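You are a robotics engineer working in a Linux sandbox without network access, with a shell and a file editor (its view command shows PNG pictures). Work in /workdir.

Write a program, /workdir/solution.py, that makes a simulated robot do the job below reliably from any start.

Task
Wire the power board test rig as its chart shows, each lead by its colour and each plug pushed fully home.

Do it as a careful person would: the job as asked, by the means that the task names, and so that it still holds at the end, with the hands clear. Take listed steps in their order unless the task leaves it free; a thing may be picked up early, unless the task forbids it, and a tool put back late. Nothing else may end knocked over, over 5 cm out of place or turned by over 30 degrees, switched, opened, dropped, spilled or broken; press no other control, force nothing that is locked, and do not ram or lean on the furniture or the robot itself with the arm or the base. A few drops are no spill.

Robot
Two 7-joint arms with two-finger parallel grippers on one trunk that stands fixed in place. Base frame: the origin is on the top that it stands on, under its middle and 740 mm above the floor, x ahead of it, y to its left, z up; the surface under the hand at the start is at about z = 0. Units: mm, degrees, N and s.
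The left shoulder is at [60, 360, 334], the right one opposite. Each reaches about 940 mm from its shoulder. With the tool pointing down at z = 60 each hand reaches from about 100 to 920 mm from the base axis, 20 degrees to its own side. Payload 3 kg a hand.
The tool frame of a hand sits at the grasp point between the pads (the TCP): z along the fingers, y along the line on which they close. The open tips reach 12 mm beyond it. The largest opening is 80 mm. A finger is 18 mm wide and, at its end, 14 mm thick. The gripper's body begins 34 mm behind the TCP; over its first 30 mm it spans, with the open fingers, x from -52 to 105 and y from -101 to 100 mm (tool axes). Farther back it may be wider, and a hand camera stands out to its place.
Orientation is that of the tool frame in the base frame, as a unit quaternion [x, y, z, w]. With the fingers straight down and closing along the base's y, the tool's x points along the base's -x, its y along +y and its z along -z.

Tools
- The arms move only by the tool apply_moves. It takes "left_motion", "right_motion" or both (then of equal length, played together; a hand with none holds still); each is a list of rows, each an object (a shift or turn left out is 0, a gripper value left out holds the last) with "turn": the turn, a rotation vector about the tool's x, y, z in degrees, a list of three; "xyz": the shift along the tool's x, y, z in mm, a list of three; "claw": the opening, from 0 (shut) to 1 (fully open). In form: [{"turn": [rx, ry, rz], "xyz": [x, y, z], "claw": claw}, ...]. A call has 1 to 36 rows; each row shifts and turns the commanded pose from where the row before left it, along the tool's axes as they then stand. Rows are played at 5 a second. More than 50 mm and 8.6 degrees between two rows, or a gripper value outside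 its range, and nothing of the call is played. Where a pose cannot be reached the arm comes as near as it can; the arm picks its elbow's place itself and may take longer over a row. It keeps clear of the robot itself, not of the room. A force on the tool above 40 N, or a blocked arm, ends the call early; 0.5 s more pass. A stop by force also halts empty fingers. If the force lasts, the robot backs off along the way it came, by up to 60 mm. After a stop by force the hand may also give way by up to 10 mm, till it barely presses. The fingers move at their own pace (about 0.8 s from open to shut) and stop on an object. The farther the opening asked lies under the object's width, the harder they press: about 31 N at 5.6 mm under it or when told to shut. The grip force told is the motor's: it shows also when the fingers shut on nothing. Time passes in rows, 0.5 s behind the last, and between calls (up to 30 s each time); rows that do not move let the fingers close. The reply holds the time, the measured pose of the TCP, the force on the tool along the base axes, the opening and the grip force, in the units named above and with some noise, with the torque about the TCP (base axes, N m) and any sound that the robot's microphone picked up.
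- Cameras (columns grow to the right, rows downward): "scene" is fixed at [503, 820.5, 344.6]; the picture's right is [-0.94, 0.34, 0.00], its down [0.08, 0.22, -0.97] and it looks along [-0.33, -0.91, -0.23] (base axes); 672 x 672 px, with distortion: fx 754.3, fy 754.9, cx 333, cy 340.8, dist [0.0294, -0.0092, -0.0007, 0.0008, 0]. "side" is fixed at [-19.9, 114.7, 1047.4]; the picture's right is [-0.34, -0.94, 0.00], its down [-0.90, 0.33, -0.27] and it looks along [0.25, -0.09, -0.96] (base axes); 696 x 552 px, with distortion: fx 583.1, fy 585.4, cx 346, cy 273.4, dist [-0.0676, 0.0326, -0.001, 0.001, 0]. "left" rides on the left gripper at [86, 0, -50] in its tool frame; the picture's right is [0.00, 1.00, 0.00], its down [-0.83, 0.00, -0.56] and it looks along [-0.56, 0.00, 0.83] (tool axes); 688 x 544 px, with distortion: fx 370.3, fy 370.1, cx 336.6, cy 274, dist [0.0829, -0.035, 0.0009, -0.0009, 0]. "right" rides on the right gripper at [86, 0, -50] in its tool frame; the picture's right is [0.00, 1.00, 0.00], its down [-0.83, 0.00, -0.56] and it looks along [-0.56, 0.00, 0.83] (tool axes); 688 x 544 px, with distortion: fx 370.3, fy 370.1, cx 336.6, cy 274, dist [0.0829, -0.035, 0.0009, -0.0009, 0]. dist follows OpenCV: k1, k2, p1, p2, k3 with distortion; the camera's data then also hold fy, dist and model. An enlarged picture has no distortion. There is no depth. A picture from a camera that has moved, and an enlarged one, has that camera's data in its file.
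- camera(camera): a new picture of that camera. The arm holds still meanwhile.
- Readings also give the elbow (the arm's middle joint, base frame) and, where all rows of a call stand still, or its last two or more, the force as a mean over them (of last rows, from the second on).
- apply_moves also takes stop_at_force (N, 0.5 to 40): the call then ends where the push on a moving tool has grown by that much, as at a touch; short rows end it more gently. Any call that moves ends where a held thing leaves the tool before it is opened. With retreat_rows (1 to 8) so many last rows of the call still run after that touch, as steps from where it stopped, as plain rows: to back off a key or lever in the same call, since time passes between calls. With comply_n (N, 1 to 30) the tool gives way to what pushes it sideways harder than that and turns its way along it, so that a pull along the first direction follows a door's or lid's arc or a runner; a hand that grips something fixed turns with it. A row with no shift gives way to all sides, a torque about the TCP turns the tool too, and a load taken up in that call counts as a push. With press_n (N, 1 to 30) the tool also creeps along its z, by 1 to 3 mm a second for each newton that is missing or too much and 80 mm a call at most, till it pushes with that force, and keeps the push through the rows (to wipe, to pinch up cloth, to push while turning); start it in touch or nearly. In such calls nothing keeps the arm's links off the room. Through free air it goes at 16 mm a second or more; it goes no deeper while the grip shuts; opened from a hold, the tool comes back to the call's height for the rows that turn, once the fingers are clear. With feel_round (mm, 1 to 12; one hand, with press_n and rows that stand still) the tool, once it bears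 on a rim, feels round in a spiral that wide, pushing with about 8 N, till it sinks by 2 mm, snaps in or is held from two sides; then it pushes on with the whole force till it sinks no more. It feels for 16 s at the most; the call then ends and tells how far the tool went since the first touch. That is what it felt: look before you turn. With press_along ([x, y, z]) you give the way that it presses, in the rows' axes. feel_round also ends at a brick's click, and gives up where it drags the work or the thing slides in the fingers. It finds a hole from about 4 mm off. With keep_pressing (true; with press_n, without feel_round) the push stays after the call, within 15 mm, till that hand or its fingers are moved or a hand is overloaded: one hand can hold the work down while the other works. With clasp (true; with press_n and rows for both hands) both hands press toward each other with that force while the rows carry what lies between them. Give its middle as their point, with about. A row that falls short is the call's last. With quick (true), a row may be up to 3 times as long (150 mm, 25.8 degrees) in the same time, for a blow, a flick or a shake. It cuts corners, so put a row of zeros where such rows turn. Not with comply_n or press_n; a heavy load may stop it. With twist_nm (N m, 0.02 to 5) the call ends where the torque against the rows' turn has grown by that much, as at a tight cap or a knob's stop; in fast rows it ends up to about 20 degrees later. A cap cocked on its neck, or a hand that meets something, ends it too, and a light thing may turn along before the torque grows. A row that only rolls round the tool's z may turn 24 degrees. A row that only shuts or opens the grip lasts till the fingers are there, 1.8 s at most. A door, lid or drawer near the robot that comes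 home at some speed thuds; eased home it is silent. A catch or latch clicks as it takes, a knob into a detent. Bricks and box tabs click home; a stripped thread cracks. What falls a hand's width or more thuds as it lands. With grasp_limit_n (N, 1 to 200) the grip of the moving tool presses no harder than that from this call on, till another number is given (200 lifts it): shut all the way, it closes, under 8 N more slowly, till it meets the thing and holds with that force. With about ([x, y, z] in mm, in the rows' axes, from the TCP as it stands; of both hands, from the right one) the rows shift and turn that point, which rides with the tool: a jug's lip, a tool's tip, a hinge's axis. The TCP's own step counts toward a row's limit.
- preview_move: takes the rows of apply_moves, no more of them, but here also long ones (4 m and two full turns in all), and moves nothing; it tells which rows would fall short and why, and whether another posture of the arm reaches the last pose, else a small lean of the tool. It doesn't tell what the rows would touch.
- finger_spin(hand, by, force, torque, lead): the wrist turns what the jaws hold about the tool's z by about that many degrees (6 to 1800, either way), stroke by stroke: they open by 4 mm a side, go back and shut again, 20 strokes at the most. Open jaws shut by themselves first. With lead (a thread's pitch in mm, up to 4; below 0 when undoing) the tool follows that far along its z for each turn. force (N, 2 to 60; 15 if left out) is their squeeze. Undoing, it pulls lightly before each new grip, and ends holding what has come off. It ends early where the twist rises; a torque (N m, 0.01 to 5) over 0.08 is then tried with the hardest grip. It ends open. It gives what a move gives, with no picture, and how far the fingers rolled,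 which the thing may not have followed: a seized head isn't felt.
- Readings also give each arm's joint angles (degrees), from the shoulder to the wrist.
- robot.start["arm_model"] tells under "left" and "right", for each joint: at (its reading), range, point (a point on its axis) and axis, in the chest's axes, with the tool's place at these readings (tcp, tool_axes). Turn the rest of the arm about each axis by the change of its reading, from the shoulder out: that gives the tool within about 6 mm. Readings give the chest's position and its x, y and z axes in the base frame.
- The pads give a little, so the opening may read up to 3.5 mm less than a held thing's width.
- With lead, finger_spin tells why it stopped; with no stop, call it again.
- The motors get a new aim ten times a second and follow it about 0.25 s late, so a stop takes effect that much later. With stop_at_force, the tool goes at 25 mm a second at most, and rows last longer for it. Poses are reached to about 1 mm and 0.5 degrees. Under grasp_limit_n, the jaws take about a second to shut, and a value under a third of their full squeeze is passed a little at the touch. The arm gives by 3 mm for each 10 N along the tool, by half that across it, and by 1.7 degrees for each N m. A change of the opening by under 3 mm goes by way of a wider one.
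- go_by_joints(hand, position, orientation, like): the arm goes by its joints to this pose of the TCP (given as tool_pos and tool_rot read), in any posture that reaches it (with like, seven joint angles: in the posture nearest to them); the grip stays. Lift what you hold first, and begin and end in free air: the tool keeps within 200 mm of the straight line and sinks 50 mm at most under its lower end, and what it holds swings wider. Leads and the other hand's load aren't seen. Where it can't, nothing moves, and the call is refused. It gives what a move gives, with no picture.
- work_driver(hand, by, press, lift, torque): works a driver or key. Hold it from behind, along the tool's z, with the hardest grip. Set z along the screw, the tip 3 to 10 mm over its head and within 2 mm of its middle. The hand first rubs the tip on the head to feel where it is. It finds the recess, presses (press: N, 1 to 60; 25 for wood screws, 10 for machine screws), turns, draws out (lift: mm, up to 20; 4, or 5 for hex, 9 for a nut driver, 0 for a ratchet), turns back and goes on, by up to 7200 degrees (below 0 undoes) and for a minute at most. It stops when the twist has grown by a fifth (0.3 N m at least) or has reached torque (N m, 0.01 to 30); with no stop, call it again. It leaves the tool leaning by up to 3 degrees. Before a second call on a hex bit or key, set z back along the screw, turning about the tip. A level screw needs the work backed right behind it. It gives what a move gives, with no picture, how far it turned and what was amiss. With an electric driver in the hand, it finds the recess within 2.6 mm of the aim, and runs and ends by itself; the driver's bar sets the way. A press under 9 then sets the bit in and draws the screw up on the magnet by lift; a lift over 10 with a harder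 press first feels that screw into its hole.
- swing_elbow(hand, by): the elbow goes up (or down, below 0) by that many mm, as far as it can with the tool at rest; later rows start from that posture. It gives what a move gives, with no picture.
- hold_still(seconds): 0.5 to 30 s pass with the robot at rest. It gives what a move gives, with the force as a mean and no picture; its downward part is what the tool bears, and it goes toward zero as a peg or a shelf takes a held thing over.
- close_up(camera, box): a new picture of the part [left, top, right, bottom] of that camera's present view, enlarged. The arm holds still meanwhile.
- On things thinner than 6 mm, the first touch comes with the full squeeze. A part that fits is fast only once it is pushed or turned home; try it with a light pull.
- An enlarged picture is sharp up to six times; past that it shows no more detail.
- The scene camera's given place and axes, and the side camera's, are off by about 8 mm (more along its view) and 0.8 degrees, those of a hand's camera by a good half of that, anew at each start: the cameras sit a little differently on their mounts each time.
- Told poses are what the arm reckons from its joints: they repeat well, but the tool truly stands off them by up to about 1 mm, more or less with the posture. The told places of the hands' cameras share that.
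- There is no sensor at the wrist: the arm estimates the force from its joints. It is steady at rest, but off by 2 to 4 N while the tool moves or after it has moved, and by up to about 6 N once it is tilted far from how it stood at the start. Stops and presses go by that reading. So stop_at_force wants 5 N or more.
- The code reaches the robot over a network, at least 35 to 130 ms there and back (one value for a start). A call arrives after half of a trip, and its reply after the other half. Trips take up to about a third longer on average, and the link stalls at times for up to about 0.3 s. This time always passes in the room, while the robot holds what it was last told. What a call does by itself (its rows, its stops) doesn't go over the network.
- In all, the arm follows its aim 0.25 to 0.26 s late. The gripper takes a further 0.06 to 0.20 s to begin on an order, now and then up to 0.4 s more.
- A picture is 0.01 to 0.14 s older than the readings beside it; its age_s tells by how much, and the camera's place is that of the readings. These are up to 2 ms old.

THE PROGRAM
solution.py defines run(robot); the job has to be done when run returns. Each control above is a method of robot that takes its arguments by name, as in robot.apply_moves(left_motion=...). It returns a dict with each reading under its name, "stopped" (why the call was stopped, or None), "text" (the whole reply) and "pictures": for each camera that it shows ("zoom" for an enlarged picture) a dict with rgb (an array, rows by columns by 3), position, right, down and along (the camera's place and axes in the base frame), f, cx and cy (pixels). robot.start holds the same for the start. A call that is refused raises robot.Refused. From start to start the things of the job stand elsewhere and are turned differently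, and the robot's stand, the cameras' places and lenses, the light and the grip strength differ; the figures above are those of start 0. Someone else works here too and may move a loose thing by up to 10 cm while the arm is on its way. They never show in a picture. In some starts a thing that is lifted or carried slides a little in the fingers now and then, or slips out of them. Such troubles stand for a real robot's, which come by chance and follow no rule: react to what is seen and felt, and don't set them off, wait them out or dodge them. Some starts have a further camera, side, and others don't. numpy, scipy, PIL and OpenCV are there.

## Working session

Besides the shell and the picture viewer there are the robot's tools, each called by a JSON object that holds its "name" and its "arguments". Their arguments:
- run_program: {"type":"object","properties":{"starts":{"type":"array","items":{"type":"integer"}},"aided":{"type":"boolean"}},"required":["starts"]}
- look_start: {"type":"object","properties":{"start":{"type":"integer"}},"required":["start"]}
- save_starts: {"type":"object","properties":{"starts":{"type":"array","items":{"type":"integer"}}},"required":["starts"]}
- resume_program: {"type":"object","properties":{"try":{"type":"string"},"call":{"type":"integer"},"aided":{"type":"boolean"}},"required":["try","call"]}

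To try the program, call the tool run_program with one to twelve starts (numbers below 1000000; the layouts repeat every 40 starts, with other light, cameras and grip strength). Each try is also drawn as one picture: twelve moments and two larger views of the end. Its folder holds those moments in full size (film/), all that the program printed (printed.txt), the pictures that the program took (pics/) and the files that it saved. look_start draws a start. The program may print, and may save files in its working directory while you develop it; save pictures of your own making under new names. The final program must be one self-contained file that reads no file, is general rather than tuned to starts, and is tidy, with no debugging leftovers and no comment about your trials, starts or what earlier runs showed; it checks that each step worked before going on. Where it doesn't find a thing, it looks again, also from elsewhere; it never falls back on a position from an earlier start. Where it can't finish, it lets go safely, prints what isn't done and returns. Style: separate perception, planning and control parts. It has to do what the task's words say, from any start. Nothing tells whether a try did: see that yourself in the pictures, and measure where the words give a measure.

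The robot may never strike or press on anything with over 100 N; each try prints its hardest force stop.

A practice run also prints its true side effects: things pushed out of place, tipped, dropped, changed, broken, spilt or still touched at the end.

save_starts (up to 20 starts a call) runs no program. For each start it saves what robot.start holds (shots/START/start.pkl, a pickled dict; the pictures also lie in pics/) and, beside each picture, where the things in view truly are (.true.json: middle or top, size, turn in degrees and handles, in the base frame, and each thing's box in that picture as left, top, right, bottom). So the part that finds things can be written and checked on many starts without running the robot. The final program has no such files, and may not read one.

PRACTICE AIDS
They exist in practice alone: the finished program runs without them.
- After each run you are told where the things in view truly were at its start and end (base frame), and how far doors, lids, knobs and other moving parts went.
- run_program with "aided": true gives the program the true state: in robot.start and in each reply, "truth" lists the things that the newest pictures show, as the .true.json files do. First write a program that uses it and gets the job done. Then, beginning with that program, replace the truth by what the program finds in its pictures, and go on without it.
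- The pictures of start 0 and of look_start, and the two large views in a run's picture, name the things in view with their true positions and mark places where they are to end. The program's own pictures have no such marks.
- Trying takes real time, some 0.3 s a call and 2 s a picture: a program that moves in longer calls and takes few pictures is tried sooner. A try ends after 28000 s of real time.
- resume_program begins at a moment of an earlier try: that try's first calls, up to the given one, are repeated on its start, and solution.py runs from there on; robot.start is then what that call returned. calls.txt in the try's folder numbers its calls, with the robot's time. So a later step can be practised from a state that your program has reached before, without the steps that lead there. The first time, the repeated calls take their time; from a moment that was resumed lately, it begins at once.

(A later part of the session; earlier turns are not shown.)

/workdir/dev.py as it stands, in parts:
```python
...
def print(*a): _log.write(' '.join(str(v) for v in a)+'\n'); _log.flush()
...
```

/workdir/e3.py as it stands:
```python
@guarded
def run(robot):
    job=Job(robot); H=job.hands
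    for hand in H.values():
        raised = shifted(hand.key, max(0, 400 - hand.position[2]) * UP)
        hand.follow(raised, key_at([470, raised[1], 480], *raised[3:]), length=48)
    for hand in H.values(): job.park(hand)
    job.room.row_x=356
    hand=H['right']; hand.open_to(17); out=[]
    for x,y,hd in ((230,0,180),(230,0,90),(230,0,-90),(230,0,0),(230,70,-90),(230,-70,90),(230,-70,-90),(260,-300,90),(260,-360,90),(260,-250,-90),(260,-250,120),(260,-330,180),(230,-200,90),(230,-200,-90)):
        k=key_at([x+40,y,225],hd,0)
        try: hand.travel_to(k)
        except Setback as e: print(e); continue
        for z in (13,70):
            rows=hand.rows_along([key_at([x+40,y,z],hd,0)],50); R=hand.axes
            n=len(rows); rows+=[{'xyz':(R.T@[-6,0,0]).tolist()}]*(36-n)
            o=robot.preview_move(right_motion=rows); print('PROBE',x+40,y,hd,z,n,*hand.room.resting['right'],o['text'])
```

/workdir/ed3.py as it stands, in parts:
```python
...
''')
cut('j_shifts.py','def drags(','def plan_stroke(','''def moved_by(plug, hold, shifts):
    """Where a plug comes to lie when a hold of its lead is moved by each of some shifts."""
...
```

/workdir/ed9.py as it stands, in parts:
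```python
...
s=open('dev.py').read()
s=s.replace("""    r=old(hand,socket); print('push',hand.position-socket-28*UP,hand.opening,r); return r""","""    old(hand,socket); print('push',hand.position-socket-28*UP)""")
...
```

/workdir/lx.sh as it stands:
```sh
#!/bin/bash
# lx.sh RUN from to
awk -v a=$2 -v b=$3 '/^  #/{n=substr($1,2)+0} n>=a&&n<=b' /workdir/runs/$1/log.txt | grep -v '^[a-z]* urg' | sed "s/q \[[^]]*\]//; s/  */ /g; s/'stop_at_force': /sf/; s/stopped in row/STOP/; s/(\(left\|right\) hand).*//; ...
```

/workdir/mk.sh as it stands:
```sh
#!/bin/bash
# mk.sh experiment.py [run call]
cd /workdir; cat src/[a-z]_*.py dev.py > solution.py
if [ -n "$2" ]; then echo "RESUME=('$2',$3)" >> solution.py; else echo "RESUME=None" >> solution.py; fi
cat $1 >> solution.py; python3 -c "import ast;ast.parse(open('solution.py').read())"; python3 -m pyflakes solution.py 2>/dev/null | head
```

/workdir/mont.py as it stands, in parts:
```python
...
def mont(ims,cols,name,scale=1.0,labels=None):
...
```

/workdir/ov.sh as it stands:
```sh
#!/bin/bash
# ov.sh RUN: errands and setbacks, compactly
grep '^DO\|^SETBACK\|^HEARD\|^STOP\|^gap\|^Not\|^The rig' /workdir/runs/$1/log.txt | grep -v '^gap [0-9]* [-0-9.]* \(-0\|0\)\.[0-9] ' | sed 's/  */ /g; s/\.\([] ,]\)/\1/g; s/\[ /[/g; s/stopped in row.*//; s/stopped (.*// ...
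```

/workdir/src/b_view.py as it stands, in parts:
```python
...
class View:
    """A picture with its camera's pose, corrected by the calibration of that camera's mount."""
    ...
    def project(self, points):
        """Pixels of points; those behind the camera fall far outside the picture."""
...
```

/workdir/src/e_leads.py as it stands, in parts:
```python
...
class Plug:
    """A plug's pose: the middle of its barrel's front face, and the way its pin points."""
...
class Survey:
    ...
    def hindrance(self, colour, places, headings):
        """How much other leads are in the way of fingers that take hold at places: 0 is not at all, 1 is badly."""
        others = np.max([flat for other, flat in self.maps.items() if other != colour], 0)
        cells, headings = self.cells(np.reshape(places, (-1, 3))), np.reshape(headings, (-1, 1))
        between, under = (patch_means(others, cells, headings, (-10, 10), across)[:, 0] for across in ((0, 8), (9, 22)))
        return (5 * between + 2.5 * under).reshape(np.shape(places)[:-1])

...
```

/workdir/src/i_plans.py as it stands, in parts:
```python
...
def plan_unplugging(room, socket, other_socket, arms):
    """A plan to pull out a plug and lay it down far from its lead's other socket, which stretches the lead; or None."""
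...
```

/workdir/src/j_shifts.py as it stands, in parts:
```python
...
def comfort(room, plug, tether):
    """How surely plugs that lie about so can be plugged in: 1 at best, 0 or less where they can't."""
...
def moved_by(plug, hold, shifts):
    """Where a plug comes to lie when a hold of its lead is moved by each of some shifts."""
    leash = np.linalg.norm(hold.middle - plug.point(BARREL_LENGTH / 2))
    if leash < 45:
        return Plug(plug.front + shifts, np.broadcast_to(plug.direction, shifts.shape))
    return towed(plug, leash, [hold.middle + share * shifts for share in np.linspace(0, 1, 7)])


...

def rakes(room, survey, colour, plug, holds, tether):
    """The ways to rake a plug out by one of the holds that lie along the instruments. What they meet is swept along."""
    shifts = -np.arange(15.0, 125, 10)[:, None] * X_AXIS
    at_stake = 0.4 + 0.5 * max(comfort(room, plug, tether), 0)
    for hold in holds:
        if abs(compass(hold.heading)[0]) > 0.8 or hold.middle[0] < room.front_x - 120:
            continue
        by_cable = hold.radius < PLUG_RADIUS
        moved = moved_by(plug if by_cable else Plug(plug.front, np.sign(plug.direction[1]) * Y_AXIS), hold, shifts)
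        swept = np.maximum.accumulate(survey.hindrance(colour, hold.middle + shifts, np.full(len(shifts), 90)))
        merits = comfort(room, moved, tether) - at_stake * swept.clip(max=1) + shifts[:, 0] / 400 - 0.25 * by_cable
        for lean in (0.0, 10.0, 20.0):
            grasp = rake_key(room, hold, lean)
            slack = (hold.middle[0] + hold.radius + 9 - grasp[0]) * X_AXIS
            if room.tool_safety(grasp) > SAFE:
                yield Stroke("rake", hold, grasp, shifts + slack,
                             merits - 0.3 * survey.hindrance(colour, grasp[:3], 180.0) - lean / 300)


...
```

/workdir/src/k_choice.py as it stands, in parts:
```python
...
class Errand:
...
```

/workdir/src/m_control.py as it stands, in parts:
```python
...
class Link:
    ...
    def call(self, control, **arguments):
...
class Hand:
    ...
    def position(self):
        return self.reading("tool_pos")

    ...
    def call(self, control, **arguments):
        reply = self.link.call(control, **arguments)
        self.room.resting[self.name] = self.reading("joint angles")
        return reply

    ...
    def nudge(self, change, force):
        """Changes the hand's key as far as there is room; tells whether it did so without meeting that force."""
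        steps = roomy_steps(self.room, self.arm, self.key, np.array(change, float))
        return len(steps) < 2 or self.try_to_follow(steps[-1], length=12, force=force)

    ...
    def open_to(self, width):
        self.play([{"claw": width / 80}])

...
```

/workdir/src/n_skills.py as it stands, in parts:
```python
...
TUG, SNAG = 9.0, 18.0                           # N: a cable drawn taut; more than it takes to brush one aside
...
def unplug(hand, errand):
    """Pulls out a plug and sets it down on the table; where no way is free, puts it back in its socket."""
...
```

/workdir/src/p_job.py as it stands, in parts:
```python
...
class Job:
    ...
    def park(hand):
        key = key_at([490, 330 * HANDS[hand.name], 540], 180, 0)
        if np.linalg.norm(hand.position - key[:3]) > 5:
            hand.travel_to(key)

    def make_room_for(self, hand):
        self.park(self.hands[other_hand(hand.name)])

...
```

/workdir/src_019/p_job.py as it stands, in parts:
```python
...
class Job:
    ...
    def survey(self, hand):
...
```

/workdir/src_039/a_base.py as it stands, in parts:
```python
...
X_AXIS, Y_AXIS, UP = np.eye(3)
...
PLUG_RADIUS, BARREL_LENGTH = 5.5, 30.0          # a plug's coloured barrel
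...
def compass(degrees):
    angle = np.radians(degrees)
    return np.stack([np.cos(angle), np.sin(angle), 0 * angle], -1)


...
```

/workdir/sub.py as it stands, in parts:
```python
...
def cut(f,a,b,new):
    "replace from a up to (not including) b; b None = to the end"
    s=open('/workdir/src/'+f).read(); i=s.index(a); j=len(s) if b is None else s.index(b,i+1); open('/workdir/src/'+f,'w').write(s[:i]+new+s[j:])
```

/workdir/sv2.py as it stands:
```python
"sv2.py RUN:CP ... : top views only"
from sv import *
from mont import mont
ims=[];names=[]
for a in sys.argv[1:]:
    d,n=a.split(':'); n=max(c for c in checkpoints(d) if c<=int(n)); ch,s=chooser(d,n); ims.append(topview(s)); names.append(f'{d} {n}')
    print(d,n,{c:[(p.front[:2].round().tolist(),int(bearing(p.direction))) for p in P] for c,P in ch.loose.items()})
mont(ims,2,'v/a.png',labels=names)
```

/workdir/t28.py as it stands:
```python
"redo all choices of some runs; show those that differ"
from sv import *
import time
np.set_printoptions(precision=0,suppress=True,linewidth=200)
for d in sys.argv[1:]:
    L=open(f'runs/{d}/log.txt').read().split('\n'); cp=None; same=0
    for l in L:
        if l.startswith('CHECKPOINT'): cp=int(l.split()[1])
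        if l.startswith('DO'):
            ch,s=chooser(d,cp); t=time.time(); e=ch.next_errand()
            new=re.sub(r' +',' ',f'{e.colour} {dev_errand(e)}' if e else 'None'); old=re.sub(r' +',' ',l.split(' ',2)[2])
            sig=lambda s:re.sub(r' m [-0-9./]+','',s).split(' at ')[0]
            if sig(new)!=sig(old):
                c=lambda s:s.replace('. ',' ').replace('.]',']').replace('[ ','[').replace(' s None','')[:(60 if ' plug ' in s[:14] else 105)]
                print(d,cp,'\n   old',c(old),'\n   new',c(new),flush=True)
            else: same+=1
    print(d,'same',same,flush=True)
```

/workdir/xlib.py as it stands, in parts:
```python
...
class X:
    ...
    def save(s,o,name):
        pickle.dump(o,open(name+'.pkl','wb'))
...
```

```bash
cd /workdir; cat > ed5.py <<'E'
from sub import *
cut('j_shifts.py','def rakes(','        for lean in (0.0, 10.0, 20.0)','''def rakes(room, survey, colour, plug, holds, tether):
    """The ways to rake a plug out by one of the holds that lie along the instruments. What they meet is swept along.

    The cable slides round the fingers, so that is only for a plug that lies hard by the instruments.
    """
    shifts = -np.arange(15.0, 125, 10)[:, None] * X_AXIS
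    at_stake = 0.4 + 0.5 * max(comfort(room, plug, tether), 0)
    for hold in holds:
        by_cable = hold.radius < PLUG_RADIUS
        gap = room.front_x - min(plug.front[0], hold.middle[0])
        if abs(compass(hold.heading)[0]) > 0.8 or gap > (55 if by_cable else 120):
            continue
        moved = moved_by(plug if by_cable else Plug(plug.front, np.sign(plug.direction[1]) * Y_AXIS), hold, shifts)
        swept = np.maximum.accumulate(survey.hindrance(colour, hold.middle + shifts, np.full(len(shifts), 90)))
        merits = comfort(room, moved, tether) - at_stake * swept.clip(max=1) + shifts[:, 0] / 400 - 0.25 * by_cable
''')
E
python3 ed5.py; ./mk.sh e2.py; (python3 t28.py 039_start{4,5,9,10,13,19} > o1b.txt &  python3 t28.py 039_start{20,22,23,24,25,26} > o2b.txt; wait); cat o1b.txt o2b.txt > /tmp/b; diff /tmp/a /tmp/b; python3 sv2.py 039_start20:254 039_start20:477 039_start19:370 039_start19:413
```

```text
0a1,3
> 039_start4 241 
>    old green rake left m 0.35/0.35 plug [246 68] at [264 55 13 180 0] to [241 55 13 180 0] 
>    new red drag right m 0.37/0.37 plug [47 107] at [51 96 14 65 15] to [187 145 20 65 15]
3c6
<    new green drag right m 0.37/0.37 plug [208 -133] at [202 -118 14 -70 -15] to [217 -92 20 -70 -15]
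---
>    new yellow drag right m 0.43/0.43 plug [174 -167] at [212 -60 12 230 0] to [198 -34 18 230 0]
7c10,13
< 039_start4 same 20
---
> 039_start4 835 
>    old green rake right m -0.83/-0.83 plug [258 9] at [270 -5 16 180 20] to [247 -5 16 180 20] 
>    new green rake left m 0.20/-0.01 plug [328 -169] at [278 -110 13 180 0] to [175 -110 13 180 0]
> 039_start4 same 18
23a30,35
> 039_start19 370 
>    old red drag left m 0.63/0.63 plug [55 -167] at [61 -122 12 270 0] to [171 -122 18 270 0] 
>    new green drag left m 0.64/0.64 plug [188 -244] at [194 -175 12 80 0] to [245 -156 18 80 0]
> 039_start19 413 
>    old green rake left m 0.67/0.67 plug [170 -167] at [197 -153 13 180 0] to [174 -153 13 180 0] 
>    new green drag left m 0.53/0.53 plug [170 -167] at [188 -125 12 60 0] to [210 -144 18 60 0]
27c39,42
< 039_start19 same 30
---
> 039_start19 same 28
> 039_start20 254 
>    old yellow plug left m 0.92/0.71 plug [174 -168] s 4 at [181 -14 
>    new black rake left m 0.48/0.48 plug [309 -198] at [319 -149 16 180 20] to [254 -149 16 180 20]
34c49,55
< 039_start20 same 22
---
> 039_start20 477 
>    old black drag right m 0.73/0.73 plug [279 234] at [290 176 12 100 0] to [248 141 18 100 0] 
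>    new black rake left m 0.52/0.52 plug [310 -199] at [323 -152 15 180 10] to [255 -152 15 180 10]
> 039_start20 507 
>    old black plug right m 0.16/0.78 plug [246 205] s 1 at [250 183  
>    new black rake left m 0.37/0.37 plug [307 -212] at [325 -144 15 180 10] to [221 -144 15 180 10]
> 039_start20 same 19
039_start20 254 {'red': [([99.0, 211.0], 100), ([140.0, -107.0], -80)], 'yellow': [([271.0, 145.0], 80), ([174.0, -168.0], -109)], 'black': [([280.0, 230.0], 100), ([309.0, -198.0], -90)]}
039_start20 477 {'black': [([279.0, 234.0], 100), ([310.0, -199.0], -90)]}
039_start19 370 {'red': [([86.0, 158.0], 90), ([55.0, -167.0], -100)], 'green': [([188.0, -244.0], -90)], 'blue': [([139.0, -24.0], 100), ([203.0, -338.0], -69)]}
039_start19 413 {'red': [([86.0, 158.0], 90), ([55.0, -169.0], -100)], 'green': [([170.0, -167.0], -109)], 'blue': [([139.0, -35.0], 110), ([195.0, -345.0], -80)]}
```

View /workdir/v/a.png

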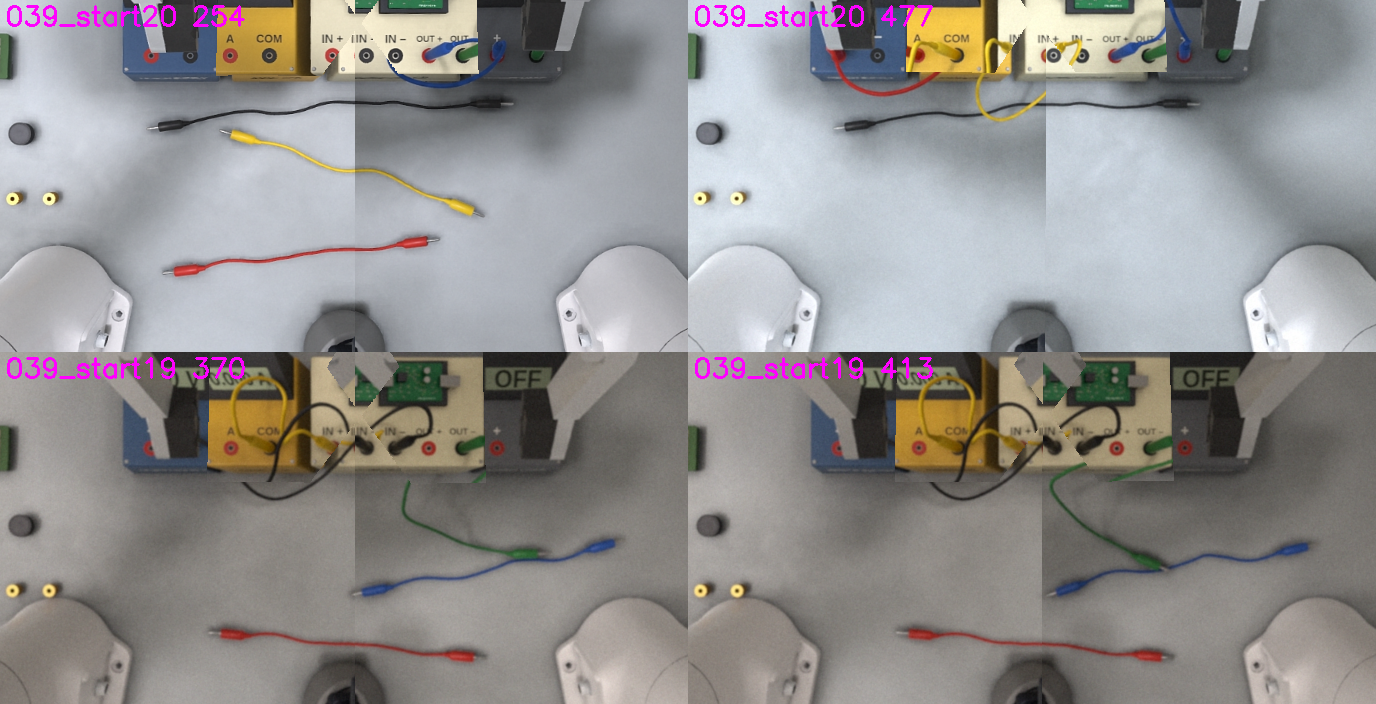

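```bash
cd /workdir; echo "MOST_ROUNDS=3" > e3.py; ./mk.sh e3.py 039_start20 254
```

```text
(no output)
```

{"name": "resume_program", "arguments": {"try": "039_start20", "call": 254, "aided": true}}

```text
start 20: the program ran to its end; ended at 693 s after 86 calls; force stops 0; side effects: none; picture: runs/040_start20/film.png
truly, at the start (base frame, mm): red test lead middle [119.0, 54.0, 2.0]; red banana plug middle [101.0, 205.0, 6.0], turned 2.0 degrees; red banana plug middle [138.0, -97.0, 6.0], turned 2.0 degrees; yellow test lead middle [226.0, -12.0, 2.0]; yellow banana plug middle [270.0, 134.0, 6.0], turned -22.0 degrees; yellow banana plug middle [182.0, -157.0, 6.0], turned -21.0 degrees; black test lead middle [309.0, 19.0, 2.0]; black banana plug middle [309.0, 225.0, 6.0], turned -3.0 degrees; black banana plug middle [309.0, -188.0, 6.0], turned -2.0 degrees; blue test lead middle [265.0, -209.0, 2.0]; blue banana plug middle [225.0, -63.0, 6.0], turned 7.0 degrees; blue banana plug middle [322.0, -350.0, 6.0], turned 19.0 degrees; green test lead middle [277.0, -113.0, 2.0]; green banana plug middle [280.0, 39.0, 6.0], turned -5.0 degrees; green banana plug middle [274.0, -265.0, 6.0], turned -157.0 degrees; wiring chart middle [603.0, 41.0, 133.0], turned -90.0 degrees
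truly, at the end (base frame, mm): red test lead middle [119.0, 54.0, 2.0]; red banana plug middle [101.0, 205.0, 6.0], turned 2.0 degrees; red banana plug middle [138.0, -97.0, 6.0], turned 2.0 degrees; yellow test lead middle [227.0, -11.0, 2.0]; yellow banana plug middle [270.0, 134.0, 6.0], turned -24.0 degrees; yellow banana plug middle [178.0, -154.0, 6.0], turned -28.0 degrees; black test lead middle [292.0, 66.0, 54.0]; black banana plug middle [285.0, 249.0, 6.0], turned -1.0 degrees; black banana plug middle [358.0, -43.0, 49.0], turned 0.0 degrees; blue test lead middle [323.0, -140.0, 48.0]; blue banana plug middle [358.0, -81.0, 49.0], turned -141.0 degrees; blue banana plug middle [358.0, -190.0, 49.0], turned -4.0 degrees; green test lead middle [388.0, -179.0, 98.0]; green banana plug middle [358.0, -119.0, 49.0], turned -180.0 degrees; green banana plug middle [358.0, -234.0, 49.0], turned -44.0 degrees
```

```bash
cd /workdir; ls runs | tail -3; ./ov.sh 040_start20 130; ./lx.sh 040_start20 262 280
```

```text
039_start5
039_start9
040_start20
261 black rake left 0.49 [309 -198] at [319 -149 16 180 20] to [254 -149 16 180 20]
  ! 274 rake the left hand was 
283 black rake left 0.81 [278 -198] at [295 -184 13 180 0] to [257 -184 13 180 0]
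305 black plug left 0.94 [232 -189] s 5 at [240 -168 13 70 0] to [288 -43 71 180 -10]
Not done: the red plug of socket 1 from the left is not in; the red plug of socket 3 from the left is not in; the yellow plug of s
 #262 l 1 [490.0, 330.2, 539.5] F [1.2, -2.8, -1.2] w 16.8
 #263 go_by l 0 [499.3, 113.6, 381.5] F [2.1, -2.0, 1.7] w 16.8
 #264 go_by l 0 [318.7, -68.8, 224.9] F [1.7, -2.2, 1.6] w 16.8
 #265 hold_ r 0 [490.2, -330.2, 539.6] F [-1.0, 0.6, 1.6] w 19.8
 #266 camera left
 #267 l 3 [319.0, -148.9, 225.3] F [0.2, -1.1, 2.5] w 16.8
 #268 l 9 {sf18.0} [319.8, -149.5, 100.8] F [1.1, -0.5, 3.5] w 16.8
 #269 hold_ r 0 [490.3, -330.1, 539.6] F [-0.7, -0.8, 1.2] w 19.8
 #270 camera left
rod [ 308.5 -148.6 2.2] 100 [1. 0.2 0. ] 0.99
 #271 l 1 [319.8, -149.5, 100.9] F [1.4, -0.5, 3.6] w 5.8
 #272 l 10 {sf14} [319.6, -147.9, 33.2] F [0.9, 1.7, 2.6] w 5.8
 #273 l 6 {sf6} [320.7, -148.8, 15.9] F [1.8, -1.1, 5.5] w 5.8
 #274 l 14 {sf18.0} [290.7, -147.4, 22.5] F [8.9, -0.5, 6.1] w 4.6 STOP 10 
SETBACK 274 rake the left hand was STOP 10 
 #275 l 1 [294.2, -145.9, 25.2] F [6.3, -1.9, 3.3] w 15.9
 #276 l 27 {sf9.0} [283.3, -148.8, 334.2] F [1.7, -2.3, -0.4] w 19.8
CHECKPOINT 276 [6, 7, 8, 9] t 552.8 cpu 3
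 #277 go_by l 0 [296.8, -179.9, 290.4] F [-0.4, 0.1, -1.5] w 19.8
 #278 hold_ r 0 [490.3, -330.1, 539.6] F [-1.2, -0.9, 2.0] w 19.8
 #279 camera left
 #280 go_by l 0 [296.2, 149.7, 289.7] F [-0.2, -2.1, -0.6] w 19.8
```

```bash
cd /workdir; echo "MOST_ROUNDS=8" > e3.py; ./mk.sh e3.py 039_start4 617
```

```text
(no output)
```

{"name": "resume_program", "arguments": {"try": "039_start4", "call": 617, "aided": true}}

```text
start 4: the program ran to its end; ended at 1693 s after 291 calls; force stops 0; side effects: none; picture: runs/041_start4/film.png
truly, at the start (base frame, mm): red test lead middle [69.0, -50.0, 2.0]; red banana plug middle [49.0, 100.0, 6.0], turned 3.0 degrees; red banana plug middle [90.0, -201.0, 6.0], turned 2.0 degrees; yellow test lead middle [133.0, 13.0, 2.0]; yellow banana plug middle [157.0, 163.0, 6.0], turned -14.0 degrees; yellow banana plug middle [109.0, -137.0, 6.0], turned -14.0 degrees; black test lead middle [211.0, -8.0, 3.0]; black banana plug middle [220.0, 194.0, 6.0], turned -20.0 degrees; black banana plug middle [238.0, -211.0, 6.0], turned 1.0 degrees; blue test lead middle [184.0, -166.0, 2.0]; blue banana plug middle [172.0, -15.0, 6.0], turned -1.0 degrees; blue banana plug middle [195.0, -318.0, 6.0], turned -1.0 degrees; green test lead middle [216.0, -92.0, 2.0]; green banana plug middle [241.0, 57.0, 6.0], turned -21.0 degrees; green banana plug middle [203.0, -244.0, 6.0], turned -11.0 degrees; wiring chart middle [551.0, -36.0, 133.0], turned -90.0 degrees
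truly, at the end (base frame, mm): red test lead middle [282.0, 118.0, 124.0]; red banana plug middle [308.0, 182.0, 49.0], turned -135.0 degrees; red banana plug middle [308.0, 60.0, 49.0], turned 0.0 degrees; yellow test lead middle [271.0, -43.0, 86.0]; yellow banana plug middle [308.0, 16.0, 49.0], turned -179.0 degrees; yellow banana plug middle [308.0, -55.0, 49.0], turned 2.0 degrees; black test lead middle [263.0, 6.0, 66.0]; black banana plug middle [308.0, 138.0, 50.0], turned -175.0 degrees; black banana plug middle [308.0, -93.0, 49.0], turned 41.0 degrees; blue test lead middle [268.0, -165.0, 105.0]; blue banana plug middle [308.0, -131.0, 50.0], turned 178.0 degrees; blue banana plug middle [308.0, -240.0, 50.0], turned -85.0 degrees; green test lead middle [454.0, 105.0, 34.0]; green banana plug middle [433.0, 132.0, 7.0], turned -171.0 degrees; green banana plug middle [421.0, 111.0, 6.0], turned 175.0 degrees
```

```bash
cd /workdir; ./ov.sh 041_start4 130 | grep -v look_from; ./lx.sh 041_start4 644 690
```

```text
644 green unplug left -0.10 [308 -169] s 7 at [308 -169 70 180 -6] to [179 -90 50 180 -6]
HEARD 649 pop
HEARD 660 thud, thud
gap 695 -169.0 None 0.84 []
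gap 699 -169.0 None 1.00 []
  ! 730 choose no loose plug can be got at
gap 765 -169.0 None 0.81 []
gap 769 -169.0 None 1.00 []
  ! 796 choose no loose plug can be got at
gap 831 -169.0 None 0.86 []
  ! 863 choose no loose plug can be got at
gap 898 -169.0 None 0.80 []
gap 902 -169.0 None 1.00 []
Not done: the green plug of socket 8 from the left is not in; the green plug of socket 10 from the left is not in.
 #644 go_by r 0 [490.1, -329.8, 540.2] F [1.6, -0.9, -0.3] w 19.8
DO 644 green unplug left m -0.10/0.00 plug [ 308. -169.] s 7 at [ 308. -169. 70. 180. -6.] to [179. -90. 50. 180. -6.]
 #645 l 1 [490.1, 330.2, 540.5] F [-0.7, -0.6, -1.2] w 19.6
 #646 go_by l 0 [278.3, -169.4, 225.4] F [-1.4, -1.2, 0.1] w 19.6
 #647 l 24 {sf18.0} [307.6, -169.0, 70.6] F [-1.5, -0.7, 0.2] w 19.6
 #648 l 2 {'grasp_limit_n': 200.0} [307.5, -168.8, 69.8] F [-1.5, 0.1, -0.8] w 10.8
 #649 l 11 [309.3, -168.8, 110.8] F [-1.5, -0.2, -1.3] w 10.8 pop
HEARD 649 pop
 #650 l 9 {sf18.0} [229.0, -169.4, 110.7] F [4.0, -1.4, -2.3] w 10.8
 #651 l 10 {sf18.0} [224.4, -150.5, 106.3] F [7.8, -6.0, -2.6] w 10.8 STOP 4 
 #652 l 11 {sf18.0} [306.2, -168.2, 109.5] F [-2.0, -0.1, -1.5] w 10.8
 #653 l 4 {sf18.0} [272.6, -168.9, 110.5] F [-0.2, -0.2, -0.6] w 10.8
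 #654 l 12 {sf18.0} [272.1, -169.2, 225.3] F [-0.5, 0.1, -2.0] w 10.8
 #655 l 13 {sf18.0} [179.3, -89.9, 225.1] F [-0.6, -1.1, -2.1] w 10.8
 #656 l 14 {sf18.0} [179.2, -90.4, 89.4] F [-2.2, -0.1, -0.6] w 10.8
 #657 l 8 {sf6} [179.2, -89.4, 49.7] F [-1.3, -0.8, -0.3] w 10.8
 #658 l 1 [179.2, -89.5, 50.2] F [-1.5, -0.9, 0.2] w 19.8
 #659 l 25 {sf9.0} [179.9, -87.6, 338.5] F [-0.2, -1.0, -3.2] w 19.8
 #660 go_by l 0 [490.2, 329.1, 538.9] F [-0.1, -0.3, -2.2] w 19.8 thud, thud
HEARD 660 thud, thud
 #661 go_by r 0 [439.5, -31.3, 389.8] F [1.0, -1.4, -1.2] w 19.8
 #662 go_by r 0 [158.2, 150.2, 259.0] F [1.9, -0.4, -1.2] w 19.8
 #663 hold_ r 0 [158.3, 150.1, 258.9] F [1.2, -0.4, -1.0] w 19.8
 #664 camera right
 #665 close_up right
gap 665 182.0 -0.6 0.94 [49.0]
 #666 go_by r 0 [157.4, 137.4, 258.7] F [1.5, -0.1, -1.7] w 19.8
 #667 hold_ r 0 [157.8, 137.4, 258.8] F [1.2, -0.4, -1.3] w 19.8
 #668 camera right
 #669 close_up right
gap 669 138.0 0.0 0.94 [50.0]
 #670 go_by r 0 [420.7, 168.3, 447.4] F [0.3, 0.0, -1.3] w 19.8
 #671 go_by r 0 [157.4, 59.7, 258.5] F [0.6, -0.5, 1.5] w 19.8
 #672 hold_ r 0 [157.7, 59.9, 258.7] F [0.6, 0.1, 0.4] w 19.8
 #673 camera right
 #674 close_up right
gap 674 60.0 0.0 0.91 [49.0]
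 #675 go_by r 0 [158.0, 15.8, 258.8] F [1.9, -0.9, -1.5] w 19.8
 #676 hold_ r 0 [158.0, 15.9, 258.6] F [1.7, -0.9, -0.9] w 19.8
 #677 camera right
 #678 close_up right
gap 678 16.0 -0.4 0.98 [49.0]
 #679 go_by r 0 [489.6, -330.8, 540.2] F [1.3, -1.8, 0.7] w 19.8
 #680 go_by l 0 [156.1, -55.4, 258.6] F [-0.2, 0.5, -0.2] w 19.8
 #681 hold_ r 0 [489.6, -330.1, 540.1] F [1.3, -1.8, -1.4] w 19.8
 #682 camera left
 #683 close_up left
gap 683 -55.0 -0.2 0.99 [49.0]
 #684 go_by l 0 [156.8, -93.0, 258.7] F [0.1, 0.9, -0.6] w 19.8
 #685 hold_ r 0 [489.6, -330.0, 540.1] F [1.5, -1.7, -0.2] w 19.8
 #686 camera left
 #687 close_up left
gap 687 -93.0 -0.6 1.00 [49.0]
 #688 go_by l 0 [156.6, -130.8, 259.0] F [0.0, 0.7, -0.3] w 19.8
 #689 hold_ r 0 [489.6, -330.2, 540.1] F [1.1, -1.7, 0.6] w 19.8
 #690 camera left
```

View /workdir/runs/041_start4/film.png

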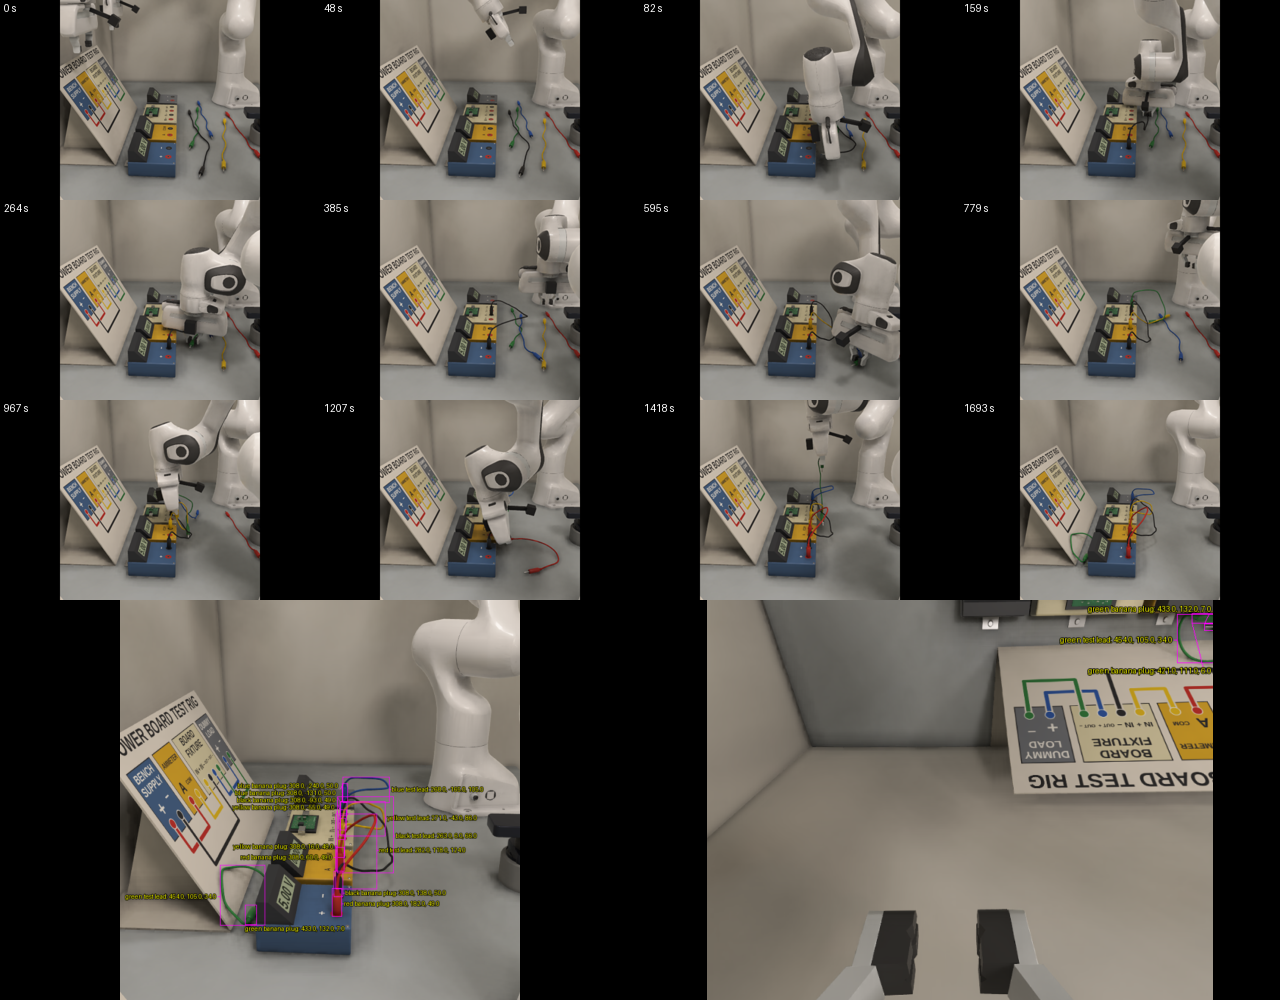

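```bash
cd /workdir; ls runs/041_start4/film; python3 -c "
from PIL import Image
import glob
f=sorted(glob.glob('runs/041_start4/film/*'))
print(f)
im=Image.open([x for x in f if '1418' in x or '_10' in x or '/10' in x][0]); print(im.size); im.crop((250,0,560,420)).resize((930,1260),Image.LANCZOS).save('v/a.png')"
```

```text
00_0s.png
01_48s.png
02_82s.png
03_159s.png
04_264s.png
05_385s.png
06_595s.png
07_779s.png
08_967s.png
09_1207s.png
10_1418s.png
11_1693s.png
['runs/041_start4/film/00_0s.png', 'runs/041_start4/film/01_48s.png', 'runs/041_start4/film/02_82s.png', 'runs/041_start4/film/03_159s.png', 'runs/041_start4/film/04_264s.png', 'runs/041_start4/film/05_385s.png', 'runs/041_start4/film/06_595s.png', 'runs/041_start4/film/07_779s.png', 'runs/041_start4/film/08_967s.png', 'runs/041_start4/film/09_1207s.png', 'runs/041_start4/film/10_1418s.png', 'runs/041_start4/film/11_1693s.png']
(640, 400)
```

View /workdir/v/a.png

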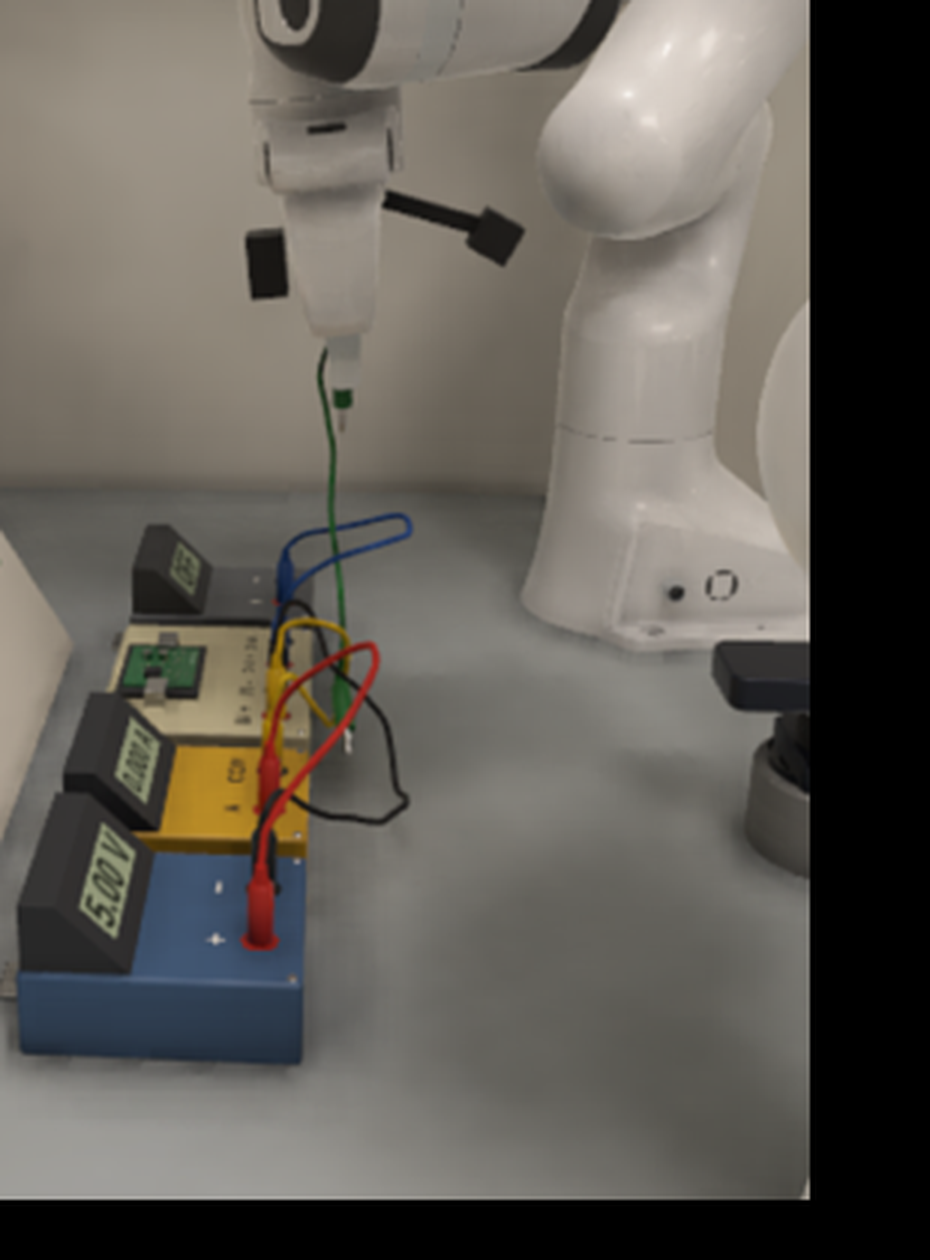

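```bash
cd /workdir; cat > e4.py <<'E'
from PIL import Image
_n=[0]
def snap(job,hand,tag):
    p=View(job.link.call('camera',camera='scene')['pictures']['scene']).project(hand.position-10*UP)
    box=np.round([*(p-(70,60)),*(p+(70,60))]).astype(int).tolist()
    Image.fromarray(np.asarray(job.link.call('close_up',camera='scene',box=box)['pictures']['zoom']['rgb'])).save(f's{_n[0]:02d}_{tag}.png')
    Image.fromarray(np.asarray(job.link.call('camera',camera=hand.name)['pictures'][hand.name]['rgb'])).save(f'h{_n[0]:02d}_{tag}.png'); _n[0]+=1
def work(job):
    hand=job.hands['left']; job.make_room_for(hand); job.park(hand); S=job.progress.sockets
    plan=plan_unplugging(job.room,S[7],S[9],[hand.arm])
    unplug(hand,Errand('unplug','green',None,plan,0,7))
    snap(job,hand,'down'); hand.open_to(20); snap(job,hand,'open')
    for z in (100,200,340):
        hand.nudge((0,0,z-hand.position[2],0,0),TUG); snap(job,hand,f'z{z}')
Job.work=work; Job.finish=lambda job:None
E
./mk.sh e4.py 039_start4 617
```

```text
(no output)
```

{"name": "resume_program", "arguments": {"try": "039_start4", "call": 617, "aided": true}}

```text
start 4: the program ran to its end; ended at 1415 s after 34 calls; force stops 0; side effects: green test lead is still touched; picture: runs/042_start4/film.png
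truly, at the start (base frame, mm): red test lead middle [69.0, -50.0, 2.0]; red banana plug middle [49.0, 100.0, 6.0], turned 3.0 degrees; red banana plug middle [90.0, -201.0, 6.0], turned 2.0 degrees; yellow test lead middle [133.0, 13.0, 2.0]; yellow banana plug middle [157.0, 163.0, 6.0], turned -14.0 degrees; yellow banana plug middle [109.0, -137.0, 6.0], turned -14.0 degrees; black test lead middle [211.0, -8.0, 3.0]; black banana plug middle [220.0, 194.0, 6.0], turned -20.0 degrees; black banana plug middle [238.0, -211.0, 6.0], turned 1.0 degrees; blue test lead middle [184.0, -166.0, 2.0]; blue banana plug middle [172.0, -15.0, 6.0], turned -1.0 degrees; blue banana plug middle [195.0, -318.0, 6.0], turned -1.0 degrees; green test lead middle [216.0, -92.0, 2.0]; green banana plug middle [241.0, 57.0, 6.0], turned -21.0 degrees; green banana plug middle [203.0, -244.0, 6.0], turned -11.0 degrees; wiring chart middle [551.0, -36.0, 133.0], turned -90.0 degrees
truly, at the end (base frame, mm): red test lead middle [282.0, 118.0, 124.0]; red banana plug middle [308.0, 182.0, 49.0], turned -135.0 degrees; red banana plug middle [308.0, 60.0, 49.0], turned 0.0 degrees; yellow test lead middle [285.0, -53.0, 107.0]; yellow banana plug middle [308.0, 16.0, 49.0], turned -180.0 degrees; yellow banana plug middle [308.0, -55.0, 49.0], turned 1.0 degrees; black test lead middle [258.0, 13.0, 82.0]; black banana plug middle [308.0, 138.0, 50.0], turned -175.0 degrees; black banana plug middle [308.0, -93.0, 49.0], turned 41.0 degrees; blue test lead middle [282.0, -160.0, 118.0]; blue banana plug middle [308.0, -131.0, 50.0], turned 178.0 degrees; blue banana plug middle [308.0, -240.0, 50.0], turned -83.0 degrees; green test lead middle [227.0, -108.0, 246.0]; green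 banana plug middle [163.0, -84.0, 314.0], turned -110.0 degrees; green banana plug middle [266.0, -79.0, 117.0], turned -12.0 degrees; wiring chart middle [551.0, -36.0, 133.0], turned -90.0 degrees
```

```bash
cd /workdir; cat mont.py; cat > sm.py <<'E'
import sys,glob,numpy as np,cv2
from PIL import Image
from mont import mont
d=sys.argv[1]; S=sorted(glob.glob(f'runs/{d}/s[0-9][0-9]_*.png')); H=sorted(glob.glob(f'runs/{d}/h[0-9][0-9]_*.png'))
F=S+(H if len(sys.argv)<3 else [])
mont([cv2.resize(np.array(Image.open(f).convert('RGB')),(350,300),interpolation=cv2.INTER_AREA) for f in F],min(len(S),5),'v/a.png',labels=[f.split('/')[-1][:-4] for f in F])
E
python3 sm.py 042_start4
```

```text
import pickle,sys,numpy as np,cv2
def mont(ims,cols,name,scale=1.0,labels=None):
    h=max(i.shape[0] for i in ims);w=max(i.shape[1] for i in ims)
    rows=(len(ims)+cols-1)//cols
    M=np.zeros((rows*h,cols*w,3),np.uint8)
    for k,i in enumerate(ims):
        i=i.copy()
        if labels: cv2.putText(i,str(labels[k]),(5,25),0,0.9,(255,0,255),2)
        M[k//cols*h:k//cols*h+i.shape[0],k%cols*w:k%cols*w+i.shape[1]]=i
    if scale!=1: M=cv2.resize(M,None,fx=scale,fy=scale,interpolation=cv2.INTER_AREA)
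    cv2.imwrite(name,M[...,::-1])
if __name__=='__main__':
    D=[pickle.load(open(f'shots/{s}/start.pkl','rb')) for s in range(30)]
    for s,d in enumerate(D):
        print(s,list(d['pictures']),d['left_tool_pos'],d['right_tool_pos'],d['left_tool_rot'],d['chest position'],d['pictures']['scene']['position'],d['pictures']['scene']['rgb'].shape,d['pictures']['left']['rgb'].shape,d['pictures']['left']['f'], d['pictures'].get('side',{}).get('position'))
    for j in range(0,30,6):
        mont([d['pictures']['side']['rgb'] for d in D[j:j+6]],3,f'v/side{j}.png',labels=range(j,j+6))
        mont([d['pictures']['scene']['rgb'] for d in D[j:j+6]],3,f'v/scene{j}.png',labels=range(j,j+6))
```

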